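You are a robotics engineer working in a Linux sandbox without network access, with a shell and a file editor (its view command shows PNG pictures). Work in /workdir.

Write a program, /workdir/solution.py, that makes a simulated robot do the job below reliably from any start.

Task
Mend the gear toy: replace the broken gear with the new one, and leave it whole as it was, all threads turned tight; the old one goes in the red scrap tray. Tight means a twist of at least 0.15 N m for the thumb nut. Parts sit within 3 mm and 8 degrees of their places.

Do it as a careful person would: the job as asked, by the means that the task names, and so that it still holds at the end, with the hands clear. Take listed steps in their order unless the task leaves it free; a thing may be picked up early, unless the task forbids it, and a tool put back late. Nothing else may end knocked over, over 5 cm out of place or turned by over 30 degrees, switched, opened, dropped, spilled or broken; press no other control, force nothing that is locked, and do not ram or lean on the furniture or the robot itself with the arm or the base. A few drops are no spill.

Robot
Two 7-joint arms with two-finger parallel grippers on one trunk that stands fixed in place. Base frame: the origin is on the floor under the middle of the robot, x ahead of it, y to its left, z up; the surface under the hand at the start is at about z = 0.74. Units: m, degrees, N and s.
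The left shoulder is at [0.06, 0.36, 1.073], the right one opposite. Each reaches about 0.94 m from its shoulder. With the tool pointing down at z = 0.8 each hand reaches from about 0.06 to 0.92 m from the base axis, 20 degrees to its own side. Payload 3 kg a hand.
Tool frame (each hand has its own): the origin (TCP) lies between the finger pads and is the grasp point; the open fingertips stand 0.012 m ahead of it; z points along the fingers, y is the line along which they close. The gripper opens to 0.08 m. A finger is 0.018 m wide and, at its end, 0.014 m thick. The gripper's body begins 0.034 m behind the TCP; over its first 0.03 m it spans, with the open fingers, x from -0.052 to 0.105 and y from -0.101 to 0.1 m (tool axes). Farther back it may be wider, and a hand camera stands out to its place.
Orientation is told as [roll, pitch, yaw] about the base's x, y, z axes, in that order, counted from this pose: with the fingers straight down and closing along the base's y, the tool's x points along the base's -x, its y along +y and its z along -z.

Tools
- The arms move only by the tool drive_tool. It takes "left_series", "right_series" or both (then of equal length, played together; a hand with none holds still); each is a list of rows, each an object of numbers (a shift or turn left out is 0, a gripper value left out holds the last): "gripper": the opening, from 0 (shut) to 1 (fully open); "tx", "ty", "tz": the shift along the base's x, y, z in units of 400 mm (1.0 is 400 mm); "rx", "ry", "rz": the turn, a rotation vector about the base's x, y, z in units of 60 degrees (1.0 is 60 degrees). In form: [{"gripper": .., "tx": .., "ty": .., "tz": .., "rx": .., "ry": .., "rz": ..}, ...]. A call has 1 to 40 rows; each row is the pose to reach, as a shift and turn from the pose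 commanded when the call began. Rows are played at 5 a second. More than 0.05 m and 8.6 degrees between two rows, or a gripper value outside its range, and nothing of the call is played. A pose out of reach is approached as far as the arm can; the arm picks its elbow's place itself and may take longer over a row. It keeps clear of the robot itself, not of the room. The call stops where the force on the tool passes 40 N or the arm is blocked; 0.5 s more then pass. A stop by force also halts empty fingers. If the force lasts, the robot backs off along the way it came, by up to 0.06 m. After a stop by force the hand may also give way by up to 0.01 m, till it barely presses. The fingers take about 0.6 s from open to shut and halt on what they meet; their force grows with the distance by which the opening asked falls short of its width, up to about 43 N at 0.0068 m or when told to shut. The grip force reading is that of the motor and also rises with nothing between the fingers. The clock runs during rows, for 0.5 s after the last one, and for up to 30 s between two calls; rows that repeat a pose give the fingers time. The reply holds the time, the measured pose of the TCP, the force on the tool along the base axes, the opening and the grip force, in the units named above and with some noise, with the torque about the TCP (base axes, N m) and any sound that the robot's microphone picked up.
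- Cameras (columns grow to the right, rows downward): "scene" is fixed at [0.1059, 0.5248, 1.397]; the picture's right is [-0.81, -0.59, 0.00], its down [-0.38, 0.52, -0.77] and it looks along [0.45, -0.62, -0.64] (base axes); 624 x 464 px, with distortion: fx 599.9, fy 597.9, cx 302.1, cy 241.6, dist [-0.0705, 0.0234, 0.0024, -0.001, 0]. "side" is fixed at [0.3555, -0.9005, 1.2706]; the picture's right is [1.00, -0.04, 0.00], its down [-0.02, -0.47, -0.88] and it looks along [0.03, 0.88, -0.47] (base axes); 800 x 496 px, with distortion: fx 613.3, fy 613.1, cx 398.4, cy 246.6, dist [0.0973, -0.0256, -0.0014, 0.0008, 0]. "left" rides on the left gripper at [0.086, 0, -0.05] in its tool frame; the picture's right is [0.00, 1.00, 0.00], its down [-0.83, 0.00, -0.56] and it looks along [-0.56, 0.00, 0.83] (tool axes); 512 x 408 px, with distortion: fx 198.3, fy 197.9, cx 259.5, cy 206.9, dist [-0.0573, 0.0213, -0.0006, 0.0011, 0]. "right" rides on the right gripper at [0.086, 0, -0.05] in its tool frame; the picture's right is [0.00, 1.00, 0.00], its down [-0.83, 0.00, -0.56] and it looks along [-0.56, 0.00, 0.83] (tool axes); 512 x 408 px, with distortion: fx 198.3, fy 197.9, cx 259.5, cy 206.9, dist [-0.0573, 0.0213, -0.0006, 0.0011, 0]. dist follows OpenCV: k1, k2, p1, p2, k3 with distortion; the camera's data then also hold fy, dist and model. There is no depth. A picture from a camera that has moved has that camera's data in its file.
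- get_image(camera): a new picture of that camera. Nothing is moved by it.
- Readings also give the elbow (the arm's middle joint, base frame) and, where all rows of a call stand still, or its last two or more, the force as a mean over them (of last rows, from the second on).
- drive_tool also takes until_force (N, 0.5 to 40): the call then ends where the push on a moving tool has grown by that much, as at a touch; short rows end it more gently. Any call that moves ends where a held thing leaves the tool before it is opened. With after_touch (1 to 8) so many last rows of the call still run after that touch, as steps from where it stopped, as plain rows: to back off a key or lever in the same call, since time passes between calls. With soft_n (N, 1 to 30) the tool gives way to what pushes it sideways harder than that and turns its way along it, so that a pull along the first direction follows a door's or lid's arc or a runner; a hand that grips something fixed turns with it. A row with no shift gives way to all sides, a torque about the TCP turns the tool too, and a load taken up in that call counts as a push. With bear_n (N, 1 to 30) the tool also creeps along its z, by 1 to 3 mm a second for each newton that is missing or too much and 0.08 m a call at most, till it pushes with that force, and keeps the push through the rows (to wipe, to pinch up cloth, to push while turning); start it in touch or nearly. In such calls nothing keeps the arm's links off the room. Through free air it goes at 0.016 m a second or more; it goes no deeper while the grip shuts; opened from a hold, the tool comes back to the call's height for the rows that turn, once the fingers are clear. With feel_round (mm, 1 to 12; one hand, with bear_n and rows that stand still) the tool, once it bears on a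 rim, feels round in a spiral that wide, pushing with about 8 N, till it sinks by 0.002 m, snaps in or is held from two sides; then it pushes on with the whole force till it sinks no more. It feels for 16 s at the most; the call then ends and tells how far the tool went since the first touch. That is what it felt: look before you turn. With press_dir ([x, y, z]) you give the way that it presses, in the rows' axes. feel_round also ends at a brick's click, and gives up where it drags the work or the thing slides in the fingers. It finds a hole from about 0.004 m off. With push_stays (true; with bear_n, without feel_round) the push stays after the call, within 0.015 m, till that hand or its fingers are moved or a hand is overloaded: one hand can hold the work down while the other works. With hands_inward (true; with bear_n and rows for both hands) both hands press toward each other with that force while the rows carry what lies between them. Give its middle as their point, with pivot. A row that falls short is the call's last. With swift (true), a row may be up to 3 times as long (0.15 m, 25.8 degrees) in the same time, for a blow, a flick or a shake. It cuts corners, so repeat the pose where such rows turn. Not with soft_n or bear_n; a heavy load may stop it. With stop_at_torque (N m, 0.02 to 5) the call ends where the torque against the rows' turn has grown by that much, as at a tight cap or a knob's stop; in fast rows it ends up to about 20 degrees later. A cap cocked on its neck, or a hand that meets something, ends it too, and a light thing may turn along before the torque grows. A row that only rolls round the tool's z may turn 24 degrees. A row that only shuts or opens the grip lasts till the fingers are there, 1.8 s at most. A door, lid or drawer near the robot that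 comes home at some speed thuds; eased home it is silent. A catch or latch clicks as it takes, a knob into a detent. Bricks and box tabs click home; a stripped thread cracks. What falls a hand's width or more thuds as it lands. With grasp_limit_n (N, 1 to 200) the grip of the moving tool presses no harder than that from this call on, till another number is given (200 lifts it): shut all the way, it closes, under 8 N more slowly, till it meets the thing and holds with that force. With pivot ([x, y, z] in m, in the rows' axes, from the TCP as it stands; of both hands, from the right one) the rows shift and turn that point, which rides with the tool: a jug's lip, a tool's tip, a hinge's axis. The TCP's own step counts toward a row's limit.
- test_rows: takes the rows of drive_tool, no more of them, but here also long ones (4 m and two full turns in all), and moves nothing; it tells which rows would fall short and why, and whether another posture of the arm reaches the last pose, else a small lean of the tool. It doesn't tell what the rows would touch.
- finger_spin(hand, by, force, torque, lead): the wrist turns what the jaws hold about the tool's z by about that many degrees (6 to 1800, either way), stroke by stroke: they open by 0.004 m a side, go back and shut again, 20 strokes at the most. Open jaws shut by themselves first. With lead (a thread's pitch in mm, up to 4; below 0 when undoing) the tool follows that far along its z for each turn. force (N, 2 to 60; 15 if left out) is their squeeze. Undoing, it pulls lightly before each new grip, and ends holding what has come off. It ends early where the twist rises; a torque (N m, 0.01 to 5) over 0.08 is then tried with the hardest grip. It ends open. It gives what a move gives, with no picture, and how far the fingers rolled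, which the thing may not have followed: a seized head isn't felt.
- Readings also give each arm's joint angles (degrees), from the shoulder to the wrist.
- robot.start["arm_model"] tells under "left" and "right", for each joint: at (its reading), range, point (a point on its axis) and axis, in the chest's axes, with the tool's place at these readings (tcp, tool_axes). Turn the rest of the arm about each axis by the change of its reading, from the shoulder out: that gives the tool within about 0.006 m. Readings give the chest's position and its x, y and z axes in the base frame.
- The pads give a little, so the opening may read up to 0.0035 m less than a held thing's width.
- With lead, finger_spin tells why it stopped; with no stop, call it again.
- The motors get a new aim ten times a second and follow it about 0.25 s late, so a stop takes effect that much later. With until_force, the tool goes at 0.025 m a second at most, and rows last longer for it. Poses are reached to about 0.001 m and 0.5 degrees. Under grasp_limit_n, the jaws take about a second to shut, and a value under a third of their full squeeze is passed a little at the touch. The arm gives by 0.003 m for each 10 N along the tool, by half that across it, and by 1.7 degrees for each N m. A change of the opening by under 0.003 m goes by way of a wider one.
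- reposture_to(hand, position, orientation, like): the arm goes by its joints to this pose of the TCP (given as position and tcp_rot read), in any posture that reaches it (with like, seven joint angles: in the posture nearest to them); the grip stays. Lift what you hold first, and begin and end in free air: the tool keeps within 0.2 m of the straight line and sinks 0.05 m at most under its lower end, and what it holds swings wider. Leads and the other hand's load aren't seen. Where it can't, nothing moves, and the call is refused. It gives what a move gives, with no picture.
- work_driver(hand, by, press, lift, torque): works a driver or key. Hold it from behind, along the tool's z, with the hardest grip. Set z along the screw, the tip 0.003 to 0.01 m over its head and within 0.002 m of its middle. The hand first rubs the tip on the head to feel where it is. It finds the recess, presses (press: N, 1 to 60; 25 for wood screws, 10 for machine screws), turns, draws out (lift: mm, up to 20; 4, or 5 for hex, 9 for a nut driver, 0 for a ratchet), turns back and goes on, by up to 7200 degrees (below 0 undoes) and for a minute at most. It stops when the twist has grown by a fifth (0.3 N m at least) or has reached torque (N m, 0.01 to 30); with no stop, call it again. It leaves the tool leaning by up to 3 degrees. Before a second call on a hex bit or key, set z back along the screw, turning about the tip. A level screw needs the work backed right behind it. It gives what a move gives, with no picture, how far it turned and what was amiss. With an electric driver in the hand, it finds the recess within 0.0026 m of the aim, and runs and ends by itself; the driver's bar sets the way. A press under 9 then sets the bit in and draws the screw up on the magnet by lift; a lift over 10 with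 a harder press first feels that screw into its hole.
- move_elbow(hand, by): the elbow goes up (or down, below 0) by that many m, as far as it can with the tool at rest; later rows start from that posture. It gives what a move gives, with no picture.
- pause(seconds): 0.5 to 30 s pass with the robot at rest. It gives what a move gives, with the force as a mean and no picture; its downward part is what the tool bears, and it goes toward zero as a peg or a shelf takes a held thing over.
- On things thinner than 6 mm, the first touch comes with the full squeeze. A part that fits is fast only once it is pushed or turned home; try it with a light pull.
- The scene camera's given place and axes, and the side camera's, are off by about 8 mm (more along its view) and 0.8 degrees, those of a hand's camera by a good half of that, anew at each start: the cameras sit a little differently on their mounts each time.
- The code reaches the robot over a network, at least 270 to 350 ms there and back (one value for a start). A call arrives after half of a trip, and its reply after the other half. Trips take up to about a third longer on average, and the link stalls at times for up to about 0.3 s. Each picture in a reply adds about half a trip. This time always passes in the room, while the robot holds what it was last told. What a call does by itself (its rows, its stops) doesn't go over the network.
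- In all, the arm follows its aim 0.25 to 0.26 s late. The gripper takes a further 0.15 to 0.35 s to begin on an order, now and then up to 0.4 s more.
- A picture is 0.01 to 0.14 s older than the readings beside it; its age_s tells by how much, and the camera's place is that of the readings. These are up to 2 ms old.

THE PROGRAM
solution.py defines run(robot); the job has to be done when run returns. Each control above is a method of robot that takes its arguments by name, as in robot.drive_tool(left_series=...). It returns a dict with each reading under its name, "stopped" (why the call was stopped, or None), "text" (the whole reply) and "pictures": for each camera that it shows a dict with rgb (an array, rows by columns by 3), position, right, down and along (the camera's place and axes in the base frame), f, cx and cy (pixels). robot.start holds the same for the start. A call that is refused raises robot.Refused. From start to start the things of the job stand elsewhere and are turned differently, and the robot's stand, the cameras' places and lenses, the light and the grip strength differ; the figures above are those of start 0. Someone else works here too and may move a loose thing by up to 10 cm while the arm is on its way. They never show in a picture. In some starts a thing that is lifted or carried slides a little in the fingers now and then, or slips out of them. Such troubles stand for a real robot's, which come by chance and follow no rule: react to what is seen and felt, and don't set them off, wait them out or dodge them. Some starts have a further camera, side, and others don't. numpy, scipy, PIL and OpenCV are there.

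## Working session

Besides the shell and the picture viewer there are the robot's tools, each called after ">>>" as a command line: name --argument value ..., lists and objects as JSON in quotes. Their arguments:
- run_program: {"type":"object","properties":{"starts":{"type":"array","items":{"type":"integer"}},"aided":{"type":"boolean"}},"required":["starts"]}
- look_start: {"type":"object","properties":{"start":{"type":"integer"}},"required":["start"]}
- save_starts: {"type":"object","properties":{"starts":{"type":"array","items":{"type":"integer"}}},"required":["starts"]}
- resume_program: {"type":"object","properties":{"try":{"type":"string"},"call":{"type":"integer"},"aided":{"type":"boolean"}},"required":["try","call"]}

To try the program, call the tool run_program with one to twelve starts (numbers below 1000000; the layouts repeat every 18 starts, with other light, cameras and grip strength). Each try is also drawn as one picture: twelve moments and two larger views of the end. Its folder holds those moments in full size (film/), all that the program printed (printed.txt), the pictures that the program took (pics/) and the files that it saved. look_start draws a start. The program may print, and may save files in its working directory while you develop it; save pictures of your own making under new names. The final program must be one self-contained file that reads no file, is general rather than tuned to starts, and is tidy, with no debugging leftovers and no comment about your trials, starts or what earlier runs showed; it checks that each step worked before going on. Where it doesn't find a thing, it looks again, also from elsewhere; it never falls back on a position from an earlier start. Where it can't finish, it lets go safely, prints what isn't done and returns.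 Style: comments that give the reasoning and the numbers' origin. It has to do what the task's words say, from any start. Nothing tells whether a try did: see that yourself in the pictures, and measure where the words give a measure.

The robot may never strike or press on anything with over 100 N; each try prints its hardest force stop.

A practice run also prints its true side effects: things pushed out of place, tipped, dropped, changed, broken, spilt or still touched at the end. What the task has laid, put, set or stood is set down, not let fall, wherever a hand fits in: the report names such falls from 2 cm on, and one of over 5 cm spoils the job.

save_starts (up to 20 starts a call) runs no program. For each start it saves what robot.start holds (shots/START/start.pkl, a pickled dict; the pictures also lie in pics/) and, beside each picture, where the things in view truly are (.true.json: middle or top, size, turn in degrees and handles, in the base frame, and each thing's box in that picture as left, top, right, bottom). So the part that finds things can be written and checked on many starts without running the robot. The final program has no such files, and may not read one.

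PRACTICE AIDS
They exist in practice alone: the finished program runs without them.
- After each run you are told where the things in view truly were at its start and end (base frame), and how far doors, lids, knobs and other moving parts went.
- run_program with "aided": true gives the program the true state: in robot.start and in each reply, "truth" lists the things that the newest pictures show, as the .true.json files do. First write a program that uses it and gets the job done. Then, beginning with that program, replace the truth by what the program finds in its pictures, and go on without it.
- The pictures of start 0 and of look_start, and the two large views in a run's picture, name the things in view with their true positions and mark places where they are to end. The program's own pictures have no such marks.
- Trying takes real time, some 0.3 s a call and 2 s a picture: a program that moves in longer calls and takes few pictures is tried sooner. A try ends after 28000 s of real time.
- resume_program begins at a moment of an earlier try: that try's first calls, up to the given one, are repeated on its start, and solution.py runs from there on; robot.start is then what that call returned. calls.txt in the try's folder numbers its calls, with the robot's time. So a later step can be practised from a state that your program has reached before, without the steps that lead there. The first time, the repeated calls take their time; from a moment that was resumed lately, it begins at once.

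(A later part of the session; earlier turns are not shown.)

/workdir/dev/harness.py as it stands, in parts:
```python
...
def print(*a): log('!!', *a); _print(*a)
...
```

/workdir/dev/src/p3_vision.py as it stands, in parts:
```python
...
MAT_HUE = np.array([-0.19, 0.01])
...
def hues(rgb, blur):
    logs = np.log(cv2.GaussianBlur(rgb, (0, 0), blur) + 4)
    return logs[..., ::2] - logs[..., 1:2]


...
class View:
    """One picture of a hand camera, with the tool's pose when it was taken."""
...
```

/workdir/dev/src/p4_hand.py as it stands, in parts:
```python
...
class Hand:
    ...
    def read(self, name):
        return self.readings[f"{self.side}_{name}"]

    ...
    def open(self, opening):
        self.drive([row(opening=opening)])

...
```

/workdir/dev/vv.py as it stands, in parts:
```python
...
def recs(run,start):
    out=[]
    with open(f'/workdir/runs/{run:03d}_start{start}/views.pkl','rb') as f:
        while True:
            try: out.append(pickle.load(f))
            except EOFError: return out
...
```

```bash
cd /workdir; cat dev/src/p7_job.py; cat dev/harness.py dev/vv.py dev/ed.py dev/build.py dev/show.py
```

```text
# ---------------------------------------------------------------------------
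# The job. Each step goes on from wherever its part is, so it can be tried again.
# ---------------------------------------------------------------------------

DOWN = [0, 0, -1]
PITCH = 1 * MM  # of the M6 studs
THREAD = 6 * MM  # a nut has six turns to run from the thread's start to the cover
STROKE = 2 * Hand.WRIST_ROOM
NUT_OPENING = 0.033  # wider fingers would catch on the cover's ribs as the wrist turns back


class Job(Bench):
    def steps(self):
        """What there is to do, in the order of the leaflet: first backwards, then forwards."""
        steps = [("find the things", self.survey)]
        steps += [(f"pull off the {part.name}", self.pull_off, part)
                  for part in (self.flower, self.crank)]
        steps += [("unscrew a thumb nut", self.unscrew, nut) for nut in self.nuts[::-1]]
        steps += [("lift off the cover", self.uncover),
                  ("put the broken gear in the tray", self.scrap),
                  ("fit the new gear", self.fit_gear),
                  ("put the cover back", self.fit_cover)]
        steps += [("screw a thumb nut tight", self.screw_on, nut) for nut in self.nuts]
        steps += [(f"push the {part.name} home", self.push_on, part)
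                  for part in (self.crank, self.flower)]
        return steps + [("look the toy over", self.look_over)]

    def attempt(self, step, *arguments):
        """Do a step; after a trouble, lift the hands, look for what is missing and try again."""
        missing = None
        for tries_left in range(5, -1, -1):
            try:
                if missing:
                    self.find(missing)
                    missing = None
                return step(*arguments)
            except Trouble as trouble:
                if not tries_left:
                    raise
                print(f"Trying again: {trouble}.")
                missing = trouble.thing if isinstance(trouble, Missing) else missing
                self.clear_hands()

    def let_go(self):
        """Set down what the hands hold and move them clear."""
        self.clear_hands()
        for part in self.parts:
            if isinstance(part.carrier, Hand):
                self.park(part)
        self.withdraw()

    def withdraw(self):
        for hand in self.hands:
            hand.rise(max(0.98 - hand.pose[2, 3], 0), Hand.STEP)

    # Taking the toy apart

    def pulling(self, part):
        """For pulling off the crank or flower: the puller, and in the toy's frame both tools.

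        Their catches hold more than the toy weighs, so the other hand presses on the other
        shaft, 84 mm away. The hands only fit side by side when they lean apart.
        """
        end = np.sign(part.seat[0, 3])
        puller = self.hands[int(end * self.toy.pose[1, 0] < 0)]
        grip = part.seat @ part.grip_pose(0 if part is self.crank else 180 - heading(part.seat), 18)
        # The leaning fingertips bear on the crank's hub, or on the cover astride the bare shaft.
        height = 0.089 if part is self.flower else 0.060
        return puller, grip, tool_pose((-end * 0.042, 0, height), 90 - 90 * end, 32)

    def pull_off(self, part):
        if part.carrier is self.toy:
            puller, _, press = self.pulling(part)
            holder = self.other(puller)
            opening = 0 if part is self.flower else 0.015
            self.come_to(holder, self.toy, tool_pose((press[0, 3], 0, 0.14), tool_yaw(press)), 0.08)
            press = self.toy.pose @ press
            self.travel(holder, raised(press, 0.04), opening)
            holder.approach(raised(press, 0.005))
            if not holder.push_down(0.009, 3):
                raise Missing(self.toy)
            holder.drive([row()] * 5, bear_n=20, press_dir=DOWN, push_stays=True)

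            self.travel(puller, raised(self.toy.pose @ self.pulling(part)[1], HOVER), part.opening,
                        beside=True)
            self.measure(puller.look(), self.toy, (2, 2, 0, 0, 0, 1))
            puller.approach(self.toy.pose @ self.pulling(part)[1])
            local = self.take(puller, part, 200)
            if puller.rise(0.035, 0.005):
                raise Trouble(f"the {part.name} doesn't come off")
            if puller.width < part.width / 2:
                raise Trouble(f"the fingers slid off the {part.name}")
            part.carrier, part.local = puller, local
            holder.glide(raised(holder.pose @ shift(z=-0.04), 0.04))
        if isinstance(part.carrier, Hand):
            # The flower mustn't stand where the hands go next.
            tools = self.pulling(self.crank)[1:] if part is self.flower else ()
            self.park(part, [carried(self.toy.pose @ tool, hand_skin(36)) for tool in tools])

    def nut_pose(self, hand, nut, height, wrist):
        """The tool's pose at the top 4.5 mm of a nut that stands this high over its seat."""
        point = carried(self.toy.pose @ nut.seat, (0, 0, nut.grip + height))
        return tool_pose(point, hand.yaw_at(point, wrist))

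    def across(self, hand, nut, off):
        """The tool's pose at a nut, closing this many degrees off the toy's width."""
        point = carried(self.toy.pose @ nut.seat, (0, 0, nut.grip))
        poses = [tool_pose(point, heading(self.toy.pose) + off + flip) for flip in (0, 180)]
        return min(poses, key=lambda pose: abs(hand.wrist(pose)))

    def hand_at(self, nut):
        return min(self.hands, key=lambda hand: hand.strain(self.across(hand, nut, 0))
                   + apart(hand.pose, nut.pose))

    def wrench(self, hand, nut, angle, **options):
        """Turn a seated nut with the hardest grip; gives why the turn was stopped, or None.

        The fingers go 5 mm deeper for it, where they keep clear of the cover's ribs only across
        the toy. They also bear down, with about 12 N, or the toy would turn on the mat.
        """
        start = self.across(hand, nut, -np.sign(angle) * 25)
        hand.follow(hand.route(start, hand.pose[2, 3], 0), NUT_OPENING)
        hand.approach(raised(start, -0.005))
        self.take(hand, nut, 200)
        hand.drive([row((0, 0, -0.0025)), row((0, 0, -0.005))])
        count = int(abs(angle) / 3)
        stopped = hand.drive([row(swing=(0, 0, angle * (k + 1) / count)) for k in range(count)],
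                             **options)
        hand.drive([row(opening=NUT_OPENING)])
        hand.glide(tool_pose(place(start), tool_yaw(hand.pose)))
        return stopped

    def wind_back(self, hand, nut, way, height):
        """Open and turn the wrist to where a stroke begins; way is 1 to undo and -1 to do up."""
        start = self.nut_pose(hand, nut, height, -way * hand.sign * Hand.WRIST_ROOM)
        angle = hand.sign * (hand.wrist(start) - hand.wrist(hand.pose))
        count = int(abs(angle) / Hand.ROLL) + 1
        rows = [row(swing=(0, 0, angle * k / count)) for k in range(count + 1)]
        if hand.drive([dict(rows[0], **row(opening=NUT_OPENING))] + rows[1:]):
            raise Trouble("a finger caught on the toy")
        return start

    def stroke(self, hand, nut, way, climb, **options):
        """Turn a nut as far as the wrist goes, with a light grip that can't drag the toy."""
        shares = [k / 12 for k in range(1, 13)] + [1]
        stopped = hand.drive([row(opening=0)] + [row((0, 0, climb * share),
                                                     (0, 0, way * STROKE * share))
                                                 for share in shares], grasp_limit_n=12, **options)
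        if abs(hand.width - nut.width) > 0.003:
            raise Trouble("the thumb nut isn't between the fingers")
        return stopped

    def unscrew(self, nut):
        if nut.carrier is self.toy:
            hand = self.hand_at(nut)
            hover = raised(self.across(hand, nut, -25), HOVER)
            self.come_to(hand, self.toy, inverse(self.toy.pose) @ hover, NUT_OPENING)
            hand.approach(self.across(hand, nut, -25))
            self.wrench(hand, nut, 54)
            height, strokes = 0, 0
            while nut.carrier is self.toy:
                start = self.wind_back(hand, nut, 1, height)
                if strokes == 0 or apart(hand.pose, start) > 1.2 * MM:
                    hand.approach(start)
                climb = min(PITCH * STROKE / 360, THREAD - height)
                self.stroke(hand, nut, 1, climb)
                height, strokes = height + climb, strokes + 1
                if strokes * STROKE / 360 * PITCH > THREAD + 0.2 * MM:
                    # A light pull tells whether it is off the thread.
                    rest = hand.pose
                    local = inverse(rest) @ raised(self.toy.pose @ nut.seat, THREAD)
                    if not hand.rise(0.012, 0.002, until_force=2):
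                        nut.carrier, nut.local = hand, shift(y=-local[1, 3]) @ local
                    elif strokes < 11:
                        hand.glide(rest)
                    else:
                        hand.glide(rest)
                        raise Trouble("the thumb nut doesn't come off")
        if isinstance(nut.carrier, Hand):
            self.park(nut)

    def uncover(self):
        cover = self.cover
        if cover.carrier is self.toy:
            choices = [(hand.strain(cover.pose @ grip) + self.effort(hand, hand.pose, cover.pose @ grip)
                        + self.parking(hand, cover, grip)[0], hand, grip)
                       for hand in self.hands for grip in map(cover.grip_pose, cover.grip_turns)
                       if np.isfinite(hand.strain(cover.pose @ grip))]
            if not choices:
                raise Trouble("the cover is out of reach")
            _, hand, grip = min(choices, key=lambda choice: choice[0])
            self.draw_out(hand, cover, grip)
        if isinstance(cover.carrier, Hand):
            self.park(cover)

    def draw_out(self, hand, part, grip):
        """Lift a part that sits loosely in the toy straight up off its shafts."""
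        self.come_to(hand, self.toy, raised(part.local @ grip, HOVER), part.opening)
        hand.approach(part.pose @ grip)
        self.lift(hand, part, self.take(hand, part), part.entry + 0.006)

    def scrap(self):
        gear = self.old_gear
        places = [level((0, 0, 0.004), angle) for angle in range(0, 360, 30)]
        targets = [self.tray.pose @ pose for pose in places]
        if gear.carrier is self.toy:
            hand, grip = self.best_grip(gear, targets)
            self.draw_out(hand, gear, grip)
        hand = self.pick_up(gear, targets)
        grip = inverse(gear.local)
        _, target = self.best_target(hand, gear, grip, targets, self.obstacles())
        inside = inverse(self.tray.pose) @ target
        self.come_to(hand, self.tray, raised(inside @ grip, HOVER))
        self.set_down(hand, gear, self.tray.pose @ inside, self.tray)

    # Putting it together

    def bring(self, part, angles=(0,), aside=0):
        """Hold a part over its seat, turned by the easiest of the angles; gives the hand.

        The hand looks at the toy from there, or from this far aside if the part is in the way.
        """
        def targets():
            return [spun(self.toy.pose @ part.seat, angle) for angle in angles]

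        hand = self.pick_up(part, targets())
        grip = inverse(part.local)
        cost, target = self.best_target(hand, part, grip, targets(), self.obstacles())
        if np.isinf(cost):
            self.park(part)
            raise Trouble(f"the {part.name} needs another grip")
        part.seat = inverse(self.toy.pose) @ target
        hovers = [shift(y=side * aside) @ raised(part.seat @ grip, part.entry + 0.025)
                  for side in (-1, 1)]
        obstacles = self.obstacles()
        hover = min(hovers, key=lambda pose: self.effort(hand, hand.pose, self.toy.pose @ pose)
                    + self.awkwardness(hand, self.toy.pose @ pose, part.opening, obstacles))
        return hand, self.come_to(hand, self.toy, hover)

    def gap(self, part):
        """How far a held part is above its seat."""
        return part.pose[2, 3] - (self.toy.pose @ part.seat)[2, 3]

    def lower_on(self, hand, part, force, rest=0):
        """Lower a part on its shafts until it is rest above its seat; feel round if it jams."""
        goal = self.toy.pose @ part.seat @ inverse(part.local)
        hand.glide(raised(goal, part.entry + 0.02))
        hand.approach(raised(goal, part.entry + 0.002))
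        hand.push_down(self.gap(part) - rest + 0.004, force)
        for _ in range(2):
            if self.gap(part) < rest + 0.002:
                return
            if part is self.new_gear and self.gap(part) < 0.008:
                # It is on its pin, but tooth stands on tooth.
                hand.drive([row(swing=(0, 0, angle)) for angle in
                            (2, 4, 6, 8, 4, 0, -2, -4, -6, -8, -4, 0)], bear_n=5, press_dir=DOWN)
            else:
                hand.drive([row()] * 5, bear_n=8, feel_round=2.5, press_dir=DOWN)
            hand.push_down(max(self.gap(part) - rest, 0) + 0.004, force)
        if self.gap(part) >= rest + 0.002:
            hand.rise(part.entry + 0.01 - self.gap(part), 0.005)
            self.park(part)
            raise Trouble(f"the {part.name} didn't go on")

    def leave(self, hand, part):
        """Let go of a seated part, and see where the toy is after that."""
        part.carrier, part.local = self.toy, part.seat
        hand.open(part.opening)
        hand.rise(HOVER)
        view = hand.look()
        self.measure(view, self.toy)
        return view

    def fit_gear(self):
        gear = self.new_gear
        hand, view = self.bring(gear, np.arange(16) * 22.5)
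        # Teeth mesh when 16 times its turn and 12 times a neighbour's add up to half a tooth.
        for small in self.small_gears:
            self.measure(view, small, (0.5, 0.5, 0, 0, 0, 10))
        phase = np.angle(sum(np.exp(1j * np.radians(180 - 12 * heading(small.local)))
                             for small in self.small_gears), deg=True) / 16
        gear.seat = spun(gear.seat, wrap(phase - heading(gear.seat), 22.5))
        self.lower_on(hand, gear, 6)
        self.leave(hand, gear)

    def fit_cover(self):
        hand, _ = self.bring(self.cover, aside=0.08)
        self.lower_on(hand, self.cover, 5)
        self.leave(hand, self.cover)

    def screw_on(self, nut):
        if nut.carrier is not self.toy:
            hand, _ = self.bring(nut, range(0, 360, 30))
            self.lower_on(hand, nut, 3, THREAD)
            nut.carrier, nut.local = self.toy, raised(nut.seat, THREAD)
        else:
            hand = self.hand_at(nut)
            hover = raised(self.across(hand, nut, 0), HOVER)
            self.come_to(hand, self.toy, inverse(self.toy.pose) @ hover, NUT_OPENING)
        height = nut.local[2, 3] - nut.seat[2, 3]
        for strokes in range(12):
            start = self.wind_back(hand, nut, -1, height)
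            if strokes == 0 or apart(hand.pose, start) > 1.2 * MM:
                hand.approach(start)
            climb = min(PITCH * STROKE / 360, height)
            # Running free, the nut takes about 0.01 N m.
            stopped = self.stroke(hand, nut, -1, -climb, stop_at_torque=0.07)
            height -= climb
            nut.local = raised(nut.seat, height)
            if stopped and height < 1.5 * MM:
                hand.open(NUT_OPENING)
                # 0.15 N m is asked for; the fingers slip over the lobes from about 0.3.
                for torque in (0.24, 0.2):
                    if "torque" in (self.wrench(hand, nut, -72, stop_at_torque=torque) or ""):
                        nut.local = nut.seat
                        hand.rise(HOVER)
                        return
        raise Trouble("the thumb nut doesn't get tight")

    def push_on(self, part):
        hand, _ = self.bring(part)
        hand.shut(200)
        # Its catch takes at about 10 N, has 1.3 mm of play, and then holds against a light pull.
        self.lower_on(hand, part, 18)
        fast = hand.rise(0.005, 0.001, until_force=2)
        hand.push_down(0.008, 18)
        if not fast:
            raise Trouble(f"the {part.name} isn't fast")
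        self.leave(hand, part)

    def look_over(self):
        self.withdraw()


def run(robot):
    job = Job(robot)
    steps = job.steps()
    for index, (_, *step) in enumerate(steps):
        try:
            job.attempt(*step)
        except Trouble as trouble:
            print(f"Giving up: {trouble}. Not done: {'; '.join(step[0] for step in steps[index:])}.")
            try:
                job.let_go()
            except Trouble as further:
                print(f"The hands may not be clear: {further}.")
            return
    print("The toy is mended, and the broken gear is in the scrap tray.")


# ======================= development harness (not in the final file) =======================
import pickle, time, os, traceback
_LOG = open('log.txt', 'w'); _REC = []; _N = [0]; _TR = [None]; _JOB = [None]
def log(*a): _LOG.write(' '.join(str(x) for x in a) + '\n'); _LOG.flush()
def _p(T): return '(%.1f %.1f %.1f y%.1f t%.1f)' % (*(place(T) * 1000), heading(T), tilt(T))
_NAMES = {'toy': 'gear toy base', 'scrap tray': 'red scrap tray', 'cover': 'gear cover'}
def _truth(name, near):
    c = [t for t in (_TR[0] or []) if t['name'] == _NAMES.get(name, name) and 'centre' in t]
    if not c: return ''
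    t = min(c, key=lambda t: np.linalg.norm(np.array(t['centre'][:2]) - near[:2]))
    return 'TRUE %s y%s t%s z%s' % (t['centre'][:2], t['yaw'], t['tilt'], t['foot_top_z'])
class _Robot:
    def __init__(s, r): s.r = r; s.start = r.start; s.Refused = r.Refused
    def __getattr__(s, name):
        def call(**kw):
            rep = getattr(s.r, name)(**kw); _N[0] += 1
            if name == 'get_image':
                _TR[0] = rep.get('truth'); log('#%d pic%d %s' % (_N[0], len(_REC), kw['camera']))
            elif name == 'drive_tool':
                n = 'left' if 'left_series' in kw else 'right'; rows = kw[n + '_series']
                o = {k: v for k, v in kw.items() if 'series' not in k and k != 'press_dir'}
                extra = [l[:150] for l in rep['text'].split('\n') if l and not l.startswith(('left_', 'right_', 'chest', 'clock', 'left joints', 'right joints'))]
                log('#%d %.0fs %s x%d' % (_N[0], rep['clock'], n[0], len(rows)), rep[n + '_position'], rep[n + '_tcp_rot'], 'w', rep[n + '_grip_width'], 'F', rep.get(n + '_mean force', rep[n + '_force']), 'Tz', rep[n + '_ft_torque'][2],
                    'j', [round(rep[n + '_joint angles'][k]) for k in (2, 3, 6)], o or '', extra or '')
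            return rep
        return call
_look = Hand.look
def _look2(s):
    pic = s.robot.get_image(camera=s.side)['pictures'][s.side]; v = View(pic, s.offset, s.mount, s.width); v.index = len(_REC)
    rec = dict(pic={k: x for k, x in pic.items() if k != 'rgb'}, jpg=cv2.imencode('.png', np.asarray(pic['rgb']))[1], offset=s.offset, mount=s.mount, opening=s.width, side=s.side, truth=_TR[0], call=_N[0],
               belief={(t.name, i): (t.pose, getattr(t.carrier, 'name', getattr(t.carrier, 'side', None))) for i, t in enumerate(_JOB[0].things())})
    _REC.append(1)
    with open('views.pkl', 'ab') as f: pickle.dump(rec, f)
    return v
Hand.look = _look2
_fit = fit; _LAST = [None]
def fit(*a, **k):
    r = _fit(*a, **k); _LAST[0] = r; return r
def _wrap(cls, name, after):
    f = getattr(cls, name)
    def g(s, *a, **k):
        pre = after(s, a, None, None); r = f(s, *a, **k); after(s, a, r, pre if pre is not None else 0); return r
    setattr(cls, name, g)
def _m(s, a, r, pre):
    t = a[1]
    if pre is None: return t.pose
    d = inverse(pre) @ _LAST[0][0]
    log('   measure', t.name, r, 'share %.2f' % _LAST[0][1], _p(_LAST[0][0]), 'change', _p(d), _truth(t.name, place(t.pose)))
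_wrap(Bench, 'measure', _m)
def _h(s, a, r, pre):
    t = s.held_by(a[0])
    if pre is None: return t.local
    log('   hold', t.name, 'share %.2f' % _LAST[0][1], 'in tool', np.round(place(t.local) * 1000, 1), 'was', np.round(place(pre) * 1000, 1), 'turned', np.round(turn_between(pre, t.local), 1), _p(t.pose), _truth(t.name, place(t.pose)))
_wrap(Bench, 'check_hold', _h)
def _r(s, a, r, pre):
    if pre is not None: log('   recognise', a[1].name, r, _p(a[1].pose) + _truth(a[1].name, place(a[1].pose)) if r else '')
_wrap(Bench, 'recognise', _r)
def _c(s, a, r, pre):
    if pre is not None:
        k = inverse(NOMINAL_MOUNT) @ a[0].mount
        log('   mount', np.round(np.r_[place(k) / MM, turn_between(np.eye(4), k)], 2), _p(s.toy.pose), _truth('toy', place(s.toy.pose)))
_wrap(Bench, 'calibrate', _c)
_print = print
def print(*a): log('!!', *a); _print(*a)
def run(robot):
    R = _Robot(robot); first = 0
    if RESUME:
        first, job, N = pickle.load(open(RESUME, 'rb')); _N[0] = N
        R.start = pickle.load(open(os.path.join(os.path.dirname(RESUME), 'start.pkl'), 'rb'))
    else:
        pickle.dump({k: v for k, v in robot.start.items()}, open('start.pkl', 'wb'))
    fresh = Job(R); _JOB[0] = fresh
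    if RESUME: _restore(fresh, job)
    job = fresh; steps = job.steps(); t0 = time.time()
    try:
        for index, (name, *step) in enumerate(steps):
            if index < first: continue
            if index >= STOP: break
            log('==', index, name, 'call', _N[0], 'real %.0f cpu %.0f' % (time.time() - t0, time.process_time()))
            pickle.dump((index, _state(job), _N[0]), open('state%02d.pkl' % index, 'wb'))
            try: job.attempt(*step)
            except Trouble as e:
                print('GAVE UP at', index, name, e); return
        print('DONE', job.hands[0].readings['clock'], 'real %.0f cpu %.0f' % (time.time() - t0, time.process_time()))
    except Exception:
        print(traceback.format_exc()[-900:])
def _all(j): return [j.toy, j.tray] + j.parts
def _state(j):
    every = _all(j) + j.hands
    return dict(things=[({k: v for k, v in vars(t).items() if k not in ('carrier', 'shape', 'skin')}, every.index(t.carrier) if t.carrier else None) for t in _all(j)],
                mounts=[h.mount for h in j.hands], readings={k: v for k, v in j.hands[0].readings.items() if k not in ('pictures', 'arm_model')}, table=j.table and vars(j.table))
def _restore(j, st):
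    every = _all(j) + j.hands
    for t, (d, c) in zip(_all(j), st['things']):
        t.local = d['local']; t.carrier = None if c is None else every[c]
        if 'seat' in d: t.seat = d['seat']
    for h, m in zip(j.hands, st['mounts']): h.mount = m
    j.hands[0].readings.update(st['readings'])
    if st['table']: j.table = Table.__new__(Table); vars(j.table).update(st['table'])
# load all sources and the views of a run
import glob,pickle,json,os,time
for _f in sorted(glob.glob('/workdir/dev/src/p*.py')): exec(open(_f).read())
_vt=open('/workdir/dev/vt.py').read()
exec(_vt[_vt.index('def overlay'):])
def recs(run,start):
    out=[]
    with open(f'/workdir/runs/{run:03d}_start{start}/views.pkl','rb') as f:
        while True:
            try: out.append(pickle.load(f))
            except EOFError: return out
def views(run,start,which=None):
    out=[]
    for i,r in enumerate(recs(run,start)):
        if which is not None and i not in which: out.append(None); continue
        v=View(dict(r['pic'],rgb=cv2.imdecode(r['jpg'],1)),r['offset'],r['mount'],r['opening'])
        v.truth=r['truth']; v.belief=r['belief']; v.side=r['side']; v.name=f"{run}/{start}/{i}{r['side'][0]}"; out.append(v)
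    return out
def bgr(v,gain=1): 
    im=np.clip(v.rgb[...,::-1]*gain,0,255).astype(np.uint8).copy(); cv2.putText(im,v.name,(4,14),0,0.5,(0,255,255),1); return im
class Dummy:
    def __init__(s,run,start): s.start=pickle.load(open(f'/workdir/runs/{run:03d}_start{start}/start.pkl','rb'))
def job_at(run,start,step=None):
    j=Job(Dummy(run,start))
    if step is not None:
        h=open('/workdir/dev/harness.py').read(); exec(h[h.index('def _all(j)'):],globals())
        _restore(j,pickle.load(open(f'/workdir/runs/{run:03d}_start{start}/state{step:02d}.pkl','rb'))[1])
    return j
def believe(j,v):
    """set the job's things as they were believed when the view was taken"""
    pool=[j.toy,j.tray]+j.parts; used=[]
    for h in j.hands:
        if h.side==v.side:
            j.hands[0].readings[h.side+'_position']=place(v.tool); j.hands[0].readings[h.side+'_tcp_rot']=Rotation.from_matrix((v.tool@FINGERS_DOWN)[:3,:3]).as_euler('xyz',degrees=True)
    for (n,i),(T,c) in v.belief.items():
        t=next(t for t in pool if t.name==n and t not in used); used.append(t)
        t.put(T,{'toy':j.toy,'scrap tray':j.tray,'left':j.hands[0],'right':j.hands[1],None:None}[c])
    return j
def true(v,name): return [t for t in v.truth if t['name']==name]
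def true_toy(v):
    a,b=[np.array(t['centre']) for t in true(v,'thumb nut')]; t=true(v,'gear toy base')[0]
    y=np.degrees(np.arctan2(*(b-a)[1::-1])); y=t['yaw']+wrap(y-t['yaw'],180)
    c=(a+b+np.array(t['centre']))/3
    return level((c[0],c[1],MAT),(y+t['yaw'])/2)
exec(_vt[_vt.index('def offset_of'):_vt.index('ST15=')])

def sub(p,old,new,n=1):
    p='/workdir/dev/src/'+p if '/' not in p else p
    s=open(p).read(); assert s.count(old)>=1,(p,old); open(p,'w').write(s.replace(old,new) if n==0 else s.replace(old,new,n))
def between(p,a,b,new):
    p='/workdir/dev/src/'+p if '/' not in p else p
    s=open(p).read(); i=s.index(a); k=s.index(b,i) if b else len(s); open(p,'w').write(s[:i]+new+s[k:])
G,S,V,H,R,B,J='p1_geometry.py','p2_shapes.py','p3_vision.py','p4_hand.py','p5_room.py','p6_bench.py','p7_job.py'
"""build.py final | build.py dev [STOP] [RESUME state file]"""
import glob,sys
src=''.join(open(f).read() for f in sorted(glob.glob('/workdir/dev/src/p*.py')))
if sys.argv[1]=='dev':
    src+=open('/workdir/dev/harness.py').read()
    src+='STOP = %d\nRESUME = %r\n'%(int(sys.argv[2]) if len(sys.argv)>2 else 99, sys.argv[3] if len(sys.argv)>3 else None)
    if len(sys.argv)>4: src+=open(sys.argv[4]).read()
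open('/workdir/solution.py','w').write(src); compile(src,'s','exec'); print(src.count('\n'),'lines')
"""show.py RUN START [from [to]] : short log; steps only when no range is given"""
import sys,re
run,s=int(sys.argv[1]),sys.argv[2]
L=open(f'/workdir/runs/{run:03d}_start{s}/log.txt').read().split('\n')
def short(l):
    l=re.sub(r'''\[["']stopped in row (\d+) \(\w+ hand\): (the force on the tool changed|the torque grew)[^\]]*\]?''',lambda m:'STOP%s:%s'%(m[1],'F' if 'force' in m[2] else 'T'),l)
    l=re.sub(r'\[(-?\d\.\d+), (-?\d\.\d+), (\d\.\d+)\] \[',lambda m:'[%.1f %.1f %.1f] ['%tuple(1000*float(x) for x in m.groups()),l,count=1)
    for a,b in (("'until_force'","uf"),("'grasp_limit_n'","gl"),("'stop_at_torque'","tq"),(', ',' '),(' t0.0',''),('share ','')): l=l.replace(a,b)
    return l[:int(sys.argv[5]) if len(sys.argv)>5 else 190]
if len(sys.argv)==3:
    for l in L:
        if l and not l.startswith('#'): print(short(l))
else:
    a=int(sys.argv[3]); b=int(sys.argv[4]) if len(sys.argv)>4 else 9999; n=0
    for l in L:
        m=re.match(r'#(\d+)',l)
        if m: n=int(m[1])
        if a<=n<=b and l: print(short(l))
```

```bash
cd /workdir; cat > dev/t8.py <<'E'
exec(open('/workdir/dev/vv.py').read())
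def cast(rgb):
    near = hues(rgb, 1.5)[:View.HAND_ROW:3, ::3].reshape(-1, 2) - MAT_HUE
    counts, reds, blues = np.histogram2d(*near.T, bins=40, range=[[-0.13, 0.13], [-0.13, 0.13]])
    red, blue = np.unravel_index(cv2.GaussianBlur(counts, (0, 0), 2).argmax(), counts.shape)
    return reds[red:red + 2].mean(), blues[blue:blue + 2].mean()
for run,s in ((37,15),(37,11),(37,1)):
    rs=recs(run,s)
    for side in ('left','right'):
        print(s,side,' '.join('%d:(%.0f %.0f %d)'%(i,*(100*np.array(cast(np.float32(cv2.imdecode(r['jpg'],1))))),np.median(cv2.imdecode(r['jpg'],1))) for i,r in enumerate(rs) if r['side']==side))
E
python3 dev/t8.py; python3 dev/show.py 37 15; python3 dev/show.py 37 15 176 260
```

```text
15 left 0:(-4 5 74) 5:(-4 5 69) 6:(-4 5 58) 7:(-5 6 62) 8:(-4 5 69) 13:(-4 5 72) 14:(-4 4 60) 15:(-4 4 74) 16:(-4 5 68) 17:(-6 6 49) 18:(-6 6 48) 19:(-4 5 63) 20:(-4 5 62) 21:(-4 5 61) 28:(-4 5 88) 29:(10 2 85) 30:(11 3 89) 31:(-4 5 81) 33:(-4 5 90) 35:(10 3 90) 36:(11 3 84) 37:(-4 5 84) 39:(-4 5 84) 41:(10 2 83) 42:(11 3 84) 43:(-4 5 75) 45:(-4 5 84) 47:(10 2 93) 48:(11 3 90) 49:(-4 5 82) 51:(-4 5 88) 53:(10 2 81)
15 right 1:(3 -1 105) 2:(4 -2 90) 3:(3 -1 76) 4:(3 -1 80) 9:(3 -2 75) 10:(1 -0 67) 11:(1 -0 68) 12:(2 -1 72) 22:(2 -1 78) 23:(6 6 62) 24:(0 1 56) 25:(2 -2 66) 26:(4 -1 74) 27:(3 -1 72) 32:(3 -1 108) 34:(3 -1 103) 38:(3 -1 101) 40:(3 -1 110) 44:(3 -1 108) 46:(3 -1 107) 50:(3 -1 98) 52:(3 -1 110)
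11 left 0:(-5 6 93) 5:(-6 6 93) 6:(-5 6 60) 7:(-6 6 69) 8:(-5 6 69) 13:(-8 7 54) 14:(-10 8 49) 15:(-9 9 56) 19:(-5 6 59) 20:(-10 9 49) 21:(-10 9 49) 22:(-8 7 64) 23:(-10 9 71) 24:(-10 9 71) 25:(-5 6 81) 26:(-8 7 57) 27:(-4 6 76) 29:(-5 6 73) 31:(-5 6 80) 33:(-5 6 77) 35:(-5 6 68) 37:(-5 6 73)
11 right 1:(4 -2 117) 2:(4 -2 103) 3:(4 -2 96) 4:(4 -2 85) 9:(3 -2 78) 10:(4 -1 88) 11:(3 -1 96) 12:(3 -2 106) 16:(3 -2 101) 17:(2 -2 63) 18:(2 -2 61) 28:(3 -2 105) 30:(3 -2 99) 32:(3 -2 108) 34:(3 -2 105) 36:(3 -2 99)
1 left 0:(11 -6 63) 2:(11 -6 71) 4:(11 -6 68) 6:(11 -6 67) 8:(11 -6 68) 10:(11 -6 66)
1 right 1:(13 -3 82) 3:(13 -3 88) 5:(13 -3 88) 7:(13 -3 90) 9:(13 -3 82) 11:(13 -3 90)
== 0 find the things call 0 real 0 cpu 1
   recognise toy True (381.3 -91.8 749.0 y-89.8)TRUE [0.38 -0.089] y-90.0 t0 z[0.749 0.805]
   mount [-1.07  4.81 -3.07  0.11  0.5   0.1 ] (380.4 -89.5 749.0 y-89.6) TRUE [0.38 -0.089] y-90.0 t0 z[0.749 0.805]
   mount [-0.57  0.46  2.15  0.62  0.12 -0.34] (380.4 -89.5 749.0 y-89.5) TRUE [0.38 -0.089] y-90.0 t0 z[0.749 0.805]
   recognise scrap tray True (474.6 164.2 749.0 y90.4)TRUE [0.474 0.161] y-90.0 t0 z[0.749 0.773]
   recognise new gear True (493.8 -235.5 749.0 y2.4)TRUE [0.494 -0.236] y116.0 t0 z[0.749 0.769]
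== 1 pull off the flower wheel call 20 real 89 cpu 15
   measure toy True 0.76 (380.4 -89.9 749.0 y-89.5) change (0.4 0.0 0.0 y-0.0) TRUE [0.38 -0.089] y-90.0 t0 z[0.749 0.805]
   measure toy True 0.91 (380.2 -89.8 749.0 y-89.6) change (-0.1 -0.2 0.0 y-0.1) TRUE [0.38 -0.09] y-90.0 t0 z[0.749 0.805]
   hold flower wheel 0.65 in tool [12.7 -0.  39.6] was [13.   0.  39.8] turned [-0.1 -0.1  0.2] (464.8 -335.1 769.4 y-74.8 t0.1) TRUE [0.465 -0.337] y-75.0 t0 z[0.769 0.807]
   measure flower wheel True 0.93 (465.2 -335.3 749.0 y-74.8) change (0.1 -0.2 0.0 y0.1) TRUE [0.466 -0.337] y-75.0 t0 z[0.749 0.787]
== 2 pull off the crank call 47 real 274 cpu 26
   measure toy True 0.88 (380.3 -88.7 749.0 y-89.6) change (-1.1 0.1 0.0 y-0.0) TRUE [0.38 -0.089] y-90.0 t0 z[0.749 0.805]
   measure toy True 0.85 (380.5 -89.0 749.0 y-89.6) change (0.3 0.2 0.0 y-0.0) TRUE [0.38 -0.089] y-90.0 t0 z[0.749 0.805]
   hold crank 0.60 in tool [ 5.1  0.1 18.7] was [ 5.6  0.  18.7] turned [-0.  -1.   0.8] (493.1 -34.1 769.9 y-164.7 t1.4) TRUE [0.483 -0.037] y-164.0 t0 z[0.77 0.814]
   measure crank True 0.70 (496.4 -35.7 749.0 y-163.9) change (-0.4 0.1 0.0 y0.0) TRUE [0.486 -0.039] y-163.0 t0 z[0.749 0.793]
== 3 unscrew a thumb nut call 72 real 453 cpu 35
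   measure toy True 0.82 (380.7 -89.2 749.0 y-89.5) change (0.3 0.2 0.0 y0.1) TRUE [0.381 -0.089] y-89.0 t0 z[0.749 0.805]
   hold thumb nut 0.60 in tool [ 0.4 -0.  21.9] was [ 0.4  0.  21.8] turned [0.  0.9 0. ] (284.8 -185.5 769.8 y-119.4 t0.9) TRUE [0.285 -0.185] y23.0 t0 z[0.77 0.784]
   measure thumb nut True 0.68 (285.1 -183.9 749.0 y-119.4) change (-0.1 0.0 0.0 y-0.0) TRUE [0.285 -0.184] y23.0 t0 z[0.749 0.763]
== 4 unscrew a thumb nut call 114 real 787 cpu 37
   measure toy True 0.88 (380.5 -89.2 749.0 y-89.2) change (-0.1 -0.2 0.0 y0.3) TRUE [0.381 -0.089] y-89.0 t0 z[0.749 0.805]
   hold thumb nut 0.72 in tool [-0.9 -0.  22.6] was [-0.2  0.  23.1] turned [0.  0.  0.1] (285.4 23.4 771.2 y-148.8 t0.3) TRUE [0.285 0.023] y-90.0 t2 z[0.771 0.786]
   measure thumb nut True 0.45 (284.9 26.2 749.0 y-149.3) change (0.3 -0.6 0.0 y-0.0) TRUE [0.285 0.026] y-90.0 t0 z[0.749 0.763]
== 5 lift off the cover call 159 real 1134 cpu 41
   measure toy True 0.95 (380.5 -88.9 749.0 y-89.1) change (-0.3 -0.1 0.0 y0.1) TRUE [0.381 -0.089] y-89.0 t0 z[0.749 0.805]
   hold cover 0.00 in tool [-0.1  0.  13.1] was [-0.1  0.  13.1] turned [0. 0. 0.] (331.6 175.8 770.2 y-89.1 t0.3) TRUE [0.332 0.176] y-89.0 t0 z[0.77 0.782]
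   measure cover True 0.43 (328.7 173.9 749.0 y-88.8) change (-0.1 -0.2 0.0 y0.3) TRUE [0.329 0.174] y-89.0 t0 z[0.749 0.76]
== 6 put the broken gear in the tray call 176 real 1279 cpu 71
   measure toy True 0.82 (380.3 -89.1 749.0 y-89.0) change (0.2 -0.2 0.0 y0.1) TRUE [0.381 -0.089] y-89.0 t0 z[0.749 0.805]
   hold broken gear 0.77 in tool [ 1.3 -0.2 23. ] was [ 0.4  0.  23.3] turned [ 0.1  0.7 -2.1] (475.1 162.9 799.5 y-87.1 t0.8) TRUE [0.478 0.164] y-87.0 t0 z[0.798 0.819]
   measure scrap tray True 0.79 (474.5 161.5 749.0 y90.1) change (-2.6 0.0 0.0 y-0.4) TRUE [0.475 0.161] y-90.0 t0 z[0.749 0.773]
   measure broken gear False 0.39 (474.7 163.9 753.0 y-89.8) change (-2.0 -0.8 0.0 y0.3) TRUE [0.478 0.163] y-90.0 t0 z[0.753 0.773]
!! Trying again: the broken gear isn't where it was.
   recognise broken gear True (609.6 383.9 749.0 y-88.4)TRUE [0.478 0.163] y-90.0 t0 z[0.753 0.773]
   measure broken gear False 0.06 (608.2 384.4 749.0 y-89.1) change (-0.6 -1.4 0.0 y-0.6) TRUE [0.478 0.163] y-90.0 t0 z[0.753 0.773]
!! Trying again: the broken gear isn't where it was.
   recognise broken gear False 
   recognise broken gear False 
   recognise broken gear True (609.2 381.0 749.0 y-86.7)TRUE [0.478 0.163] y-90.0 t0 z[0.753 0.773]
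   measure broken gear False 0.07 (607.9 381.7 749.0 y-82.3) change (-0.7 -1.3 0.0 y4.4) TRUE [0.478 0.163] y-90.0 t0 z[0.753 0.773]
!! Trying again: the broken gear isn't where it was.
   recognise broken gear False 
   recognise broken gear False 
   recognise broken gear True (609.0 381.9 749.0 y-92.6)TRUE [0.478 0.163] y-90.0 t0 z[0.753 0.773]
   measure broken gear False 0.07 (609.1 384.2 749.0 y-89.8) change (-2.4 0.0 0.0 y2.8) TRUE [0.478 0.163] y-90.0 t0 z[0.753 0.773]
!! Trying again: the broken gear isn't where it was.
   recognise broken gear False 
   recognise broken gear False 
   recognise broken gear True (613.4 380.4 749.0 y-84.8)TRUE [0.478 0.163] y-90.0 t0 z[0.753 0.773]
   measure broken gear False 0.03 (612.7 378.7 749.0 y-89.8) change (1.7 -0.8 0.0 y-5.0) TRUE [0.478 0.163] y-90.0 t0 z[0.753 0.773]
!! Trying again: the broken gear isn't where it was.
   recognise broken gear False 
   recognise broken gear False 
   recognise broken gear True (610.0 379.0 749.0 y-78.6)TRUE [0.478 0.163] y-90.0 t0 z[0.753 0.773]
   measure broken gear False 0.07 (609.7 381.1 749.0 y-75.3) change (-2.2 0.2 0.0 y3.3) TRUE [0.478 0.163] y-90.0 t0 z[0.753 0.773]
!! GAVE UP at 6 put the broken gear in the tray the broken gear isn't where it was
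#176 pic24 right
   measure cover True 0.43 (328.7 173.9 749.0 y-88.8) change (-0.1 -0.2 0.0 y0.3) TRUE [0.329 0.174] y-89.0 t0 z[0.749 0.76]
== 6 put the broken gear in the tray call 176 real 1279 cpu 71
#177 488s r x13 [379.6 -88.2 836.5] [0.3 -0.1 90.9] w 0.0327 F [-0.2 0.0 0.1] Tz 0.0 j [-3 152 -52]  
#178 pic25 right
   measure toy True 0.82 (380.3 -89.1 749.0 y-89.0) change (0.2 -0.2 0.0 y0.1) TRUE [0.381 -0.089] y-89.0 t0 z[0.749 0.805]
#179 491s r x9 [380.9 -90.5 798.7] [-0.1 -0.1 90.9] w 0.0327 F [0.1 1.2 0.1] Tz 0.01 j [-5 152 -55] {uf: 6} 
#180 492s r x2 [380.3 -89.3 794.6] [-0.1 -0.1 90.9] w 0.0327 F [-0.3 0.5 0.8] Tz 0.02 j [-4 151 -55] {uf: 6} 
#181 494s r x2 [380.5 -89.1 790.0] [-0.1 -0.1 90.9] w 0.0327 F [0.5 -1.0 -0.1] Tz 0.02 j [-4 151 -55] {uf: 6} 
#182 495s r x2 [379.5 -88.6 791.4] [0.2 0.3 90.9] w 0.0327 F [0.1 0.5 0.4] Tz -0.01 j [-5 151 -54] {uf: 6} 
#183 497s r x2 [379.6 -88.6 791.3] [0.2 0.3 90.9] w 0.017 F [0.02 -0.02 0.04] Tz 0.01 j [-5 151 -54] {gl: 25} 
#184 499s r x6 [379.9 -88.4 812.2] [0.2 0.3 91.0] w 0.017 F [-0.4 -0.3 -0.6] Tz 0.01 j [-6 152 -53] {uf: 3} 
#185 504s r x15 [475.0 164.3 822.5] [0.2 0.4 90.7] w 0.017 F [0.0 -0.4 -0.3] Tz 0.01 j [-2 99 -40]  
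#186 pic26 right
   hold broken gear 0.77 in tool [ 1.3 -0.2 23. ] was [ 0.4  0.  23.3] turned [ 0.1  0.7 -2.1] (475.1 162.9 799.5 y-87.1 t0.8) TRUE [0.478 0.164] y-87.0 t0 z[0.798 0.819]
   measure scrap tray True 0.79 (474.5 161.5 749.0 y90.1) change (-2.6 0.0 0.0 y-0.4) TRUE [0.475 0.161] y-90.0 t0 z[0.749 0.773]
#187 507s r x10 [474.7 163.7 779.3] [0.3 -0.4 87.7] w 0.017 F [-0.2 0.8 -0.1] Tz 0.0 j [-3 98 -39] {uf: 3} 
#188 508s r x12 [475.5 163.0 776.2] [0.3 -0.4 87.7] w 0.017 F [0.3 -0.4 0.1] Tz 0.0 j [-3 98 -39] {uf: 2} STOP3:F
#189 510s r x1 [474.7 163.6 776.3] [0.3 -0.4 87.7] w 0.0331 F [0.11 -0.05 0.01] Tz 0.03 j [-3 98 -39]  
#190 511s r x4 [474.7 163.9 821.3] [0.2 -0.4 87.7] w 0.0331 F [-0.5 0.0 -0.4] Tz 0.01 j [-3 99 -38]  
#191 pic27 right
   measure broken gear False 0.39 (474.7 163.9 753.0 y-89.8) change (-2.0 -0.8 0.0 y0.3) TRUE [0.478 0.163] y-90.0 t0 z[0.753 0.773]
!! Trying again: the broken gear isn't where it was.
#192 514s r x4 [474.1 163.3 878.2] [0.3 -0.5 87.6] w 0.0331 F [0.4 0.6 -0.1] Tz -0.02 j [-3 100 -38]  
#193 518s r x18 [474.0 -287.8 931.8] [0.0 -0.1 45.9] w 0.0331 F [0.6 0.5 0.0] Tz -0.01 j [-21 152 -32]  
#194 524s l x22 [476.8 163.4 1020.1] [0.1 15.0 -0.1] w 0.0795 F [-0.1 0.1 -0.7] Tz 0.0 j [-19 128 21]  
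#195 pic28 left
   recognise broken gear True (609.6 383.9 749.0 y-88.4)TRUE [0.478 0.163] y-90.0 t0 z[0.753 0.773]
#196 531s l x22 [607.7 381.6 819.4] [-0.2 0.1 16.5] w 0.0325 F [0.7 -0.3 0.1] Tz 0.0 j [-26 126 -2]  
#197 pic29 left
   measure broken gear False 0.06 (608.2 384.4 749.0 y-89.1) change (-0.6 -1.4 0.0 y-0.6) TRUE [0.478 0.163] y-90.0 t0 z[0.753 0.773]
!! Trying again: the broken gear isn't where it was.
#198 533s l x4 [607.5 382.3 877.1] [-0.2 0.1 16.6] w 0.0325 F [-1.1 -0.1 0.0] Tz -0.01 j [-30 127 2]  
#199 536s l x11 [610.9 383.7 1020.1] [0.1 14.7 0.1] w 0.08 F [0.0 0.3 -0.5] Tz 0.0 j [-36 108 -8]  
#200 pic30 left
   recognise broken gear False 
#201 541s l x16 [419.1 160.2 1019.7] [0.1 14.9 0.2] w 0.08 F [0.5 0.6 0.7] Tz -0.01 j [-23 138 28]  
#202 pic31 left
#203 545s r x12 [419.8 -319.1 1019.9] [-0.1 15.0 0.2] w 0.0799 F [0.3 -0.1 -0.1] Tz 0.0 j [-15 145 9]  
#204 pic32 right
   recognise broken gear False 
#205 549s l x9 [539.7 50.8 1019.1] [0.2 15.3 -0.2] w 0.08 F [1.1 0.3 -0.1] Tz -0.03 j [-21 105 24]  
#206 pic33 left
#207 554s r x14 [540.3 -451.9 1019.1] [0.1 15.1 -0.1] w 0.0799 F [-0.3 0.5 0.2] Tz 0.02 j [-24 122 -9]  
#208 pic34 right
   recognise broken gear True (609.2 381.0 749.0 y-86.7)TRUE [0.478 0.163] y-90.0 t0 z[0.753 0.773]
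#209 561s l x24 [610.7 379.7 818.4] [0.0 -0.1 62.9] w 0.0329 F [-0.2 -0.3 0.1] Tz 0.02 j [-29 126 42]  
#210 pic35 left
   measure broken gear False 0.07 (607.9 381.7 749.0 y-82.3) change (-0.7 -1.3 0.0 y4.4) TRUE [0.478 0.163] y-90.0 t0 z[0.753 0.773]
!! Trying again: the broken gear isn't where it was.
#211 564s l x5 [610.3 380.4 878.6] [-0.2 -0.1 63.0] w 0.0329 F [-0.2 0.4 0.0] Tz 0.0 j [-36 127 46]  
#212 567s l x13 [609.4 380.8 1019.4] [0.0 14.9 -0.1] w 0.08 F [0.1 -0.6 -0.4] Tz 0.03 j [-40 109 -9]  
#213 pic36 left
   recognise broken gear False 
#214 572s l x17 [418.9 159.5 1020.3] [0.0 14.9 0.4] w 0.08 F [0.5 -0.2 0.0] Tz 0.02 j [-25 138 28]  
#215 pic37 left
#216 576s r x14 [418.9 -319.3 1020.7] [-0.1 15.0 -0.1] w 0.0799 F [0.9 -0.2 0.2] Tz 0.01 j [-16 145 10]  
#217 pic38 right
   recognise broken gear False 
#218 580s l x8 [541.2 49.8 1021.0] [0.1 15.0 -0.1] w 0.08 F [-0.6 0.0 -0.2] Tz -0.02 j [-24 105 23]  
#219 pic39 left
#220 584s r x14 [540.6 -449.8 1020.5] [-0.2 14.8 0.3] w 0.0799 F [0.5 0.5 0.2] Tz -0.02 j [-25 122 -9]  
#221 pic40 right
   recognise broken gear True (609.0 381.9 749.0 y-92.6)TRUE [0.478 0.163] y-90.0 t0 z[0.753 0.773]
#222 592s l x25 [607.8 382.9 814.8] [0.0 0.1 12.4] w 0.0329 F [-0.1 -1.0 -0.1] Tz 0.02 j [-28 126 -8]  
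#223 pic41 left
   measure broken gear False 0.07 (609.1 384.2 749.0 y-89.8) change (-2.4 0.0 0.0 y2.8) TRUE [0.478 0.163] y-90.0 t0 z[0.753 0.773]
!! Trying again: the broken gear isn't where it was.
#224 594s l x5 [608.4 383.5 878.7] [0.0 0.1 12.4] w 0.0329 F [-0.5 0.0 0.1] Tz -0.01 j [-34 127 -3]  
#225 597s l x10 [608.0 380.0 1021.1] [-0.3 14.8 -0.3] w 0.0801 F [-0.4 -0.8 -0.1] Tz 0.04 j [-40 109 -9]  
#226 pic42 left
   recognise broken gear False 
#227 602s l x17 [420.2 160.0 1019.4] [0.1 15.2 0.1] w 0.0801 F [-0.5 -0.4 0.9] Tz -0.01 j [-26 138 28]  
#228 pic43 left
#229 606s r x14 [420.2 -320.1 1019.4] [0.1 14.9 -0.2] w 0.0799 F [-0.4 -0.5 -0.5] Tz 0.0 j [-17 146 10]  
#230 pic44 right
   recognise broken gear False 
#231 610s l x9 [541.1 49.6 1019.2] [0.1 15.2 -0.2] w 0.0801 F [-0.2 -0.4 0.6] Tz -0.01 j [-24 105 23]  
#232 pic45 left
#233 614s r x14 [540.4 -448.7 1021.5] [0.0 15.1 -0.1] w 0.0799 F [-0.1 -0.7 0.5] Tz 0.01 j [-26 122 -9]  
#234 pic46 right
   recognise broken gear True (613.4 380.4 749.0 y-84.8)TRUE [0.478 0.163] y-90.0 t0 z[0.753 0.773]
#235 621s l x22 [611.7 381.9 817.0] [0.0 -0.2 50.3] w 0.0331 F [0.1 0.2 -0.1] Tz 0.0 j [-31 125 28]  
#236 pic47 left
   measure broken gear False 0.03 (612.7 378.7 749.0 y-89.8) change (1.7 -0.8 0.0 y-5.0) TRUE [0.478 0.163] y-90.0 t0 z[0.753 0.773]
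!! Trying again: the broken gear isn't where it was.
#237 624s l x5 [612.3 380.6 879.5] [0.0 -0.2 50.3] w 0.0331 F [0.2 1.0 -0.1] Tz -0.01 j [-37 126 34]  
#238 627s l x14 [614.2 379.9 1020.9] [0.0 15.2 0.3] w 0.0799 F [0.2 -0.8 0.6] Tz 0.04 j [-41 107 -9]  
#239 pic48 left
   recognise broken gear False 
#240 632s l x16 [419.9 160.8 1019.6] [-0.1 14.7 -0.2] w 0.0799 F [0.8 0.0 -0.4] Tz 0.01 j [-29 138 28]  
#241 pic49 left
#242 636s r x13 [420.2 -320.7 1018.9] [0.2 15.3 0.3] w 0.0799 F [-0.4 -0.3 0.2] Tz 0.02 j [-17 145 10]  
#243 pic50 right
   recognise broken gear False 
#244 639s l x9 [539.6 49.9 1019.0] [0.1 15.1 0.0] w 0.0799 F [0.3 0.3 0.2] Tz -0.03 j [-27 105 23]  
#245 pic51 left
#246 644s r x14 [539.1 -450.1 1020.5] [0.0 14.8 -0.1] w 0.0799 F [0.2 0.3 0.1] Tz -0.04 j [-26 122 -9]  
#247 pic52 right
   recognise broken gear True (610.0 379.0 749.0 y-78.6)TRUE [0.478 0.163] y-90.0 t0 z[0.753 0.773]
#248 651s l x24 [610.8 377.7 817.8] [0.1 0.2 26.1] w 0.0331 F [0.1 -0.3 -0.1] Tz -0.04 j [-32 125 4]  
#249 pic53 left
   measure broken gear False 0.07 (609.7 381.1 749.0 y-75.3) change (-2.2 0.2 0.0 y3.3) TRUE [0.478 0.163] y-90.0 t0 z[0.753 0.773]
!! GAVE UP at 6 put the broken gear in the tray the broken gear isn't where it was
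```

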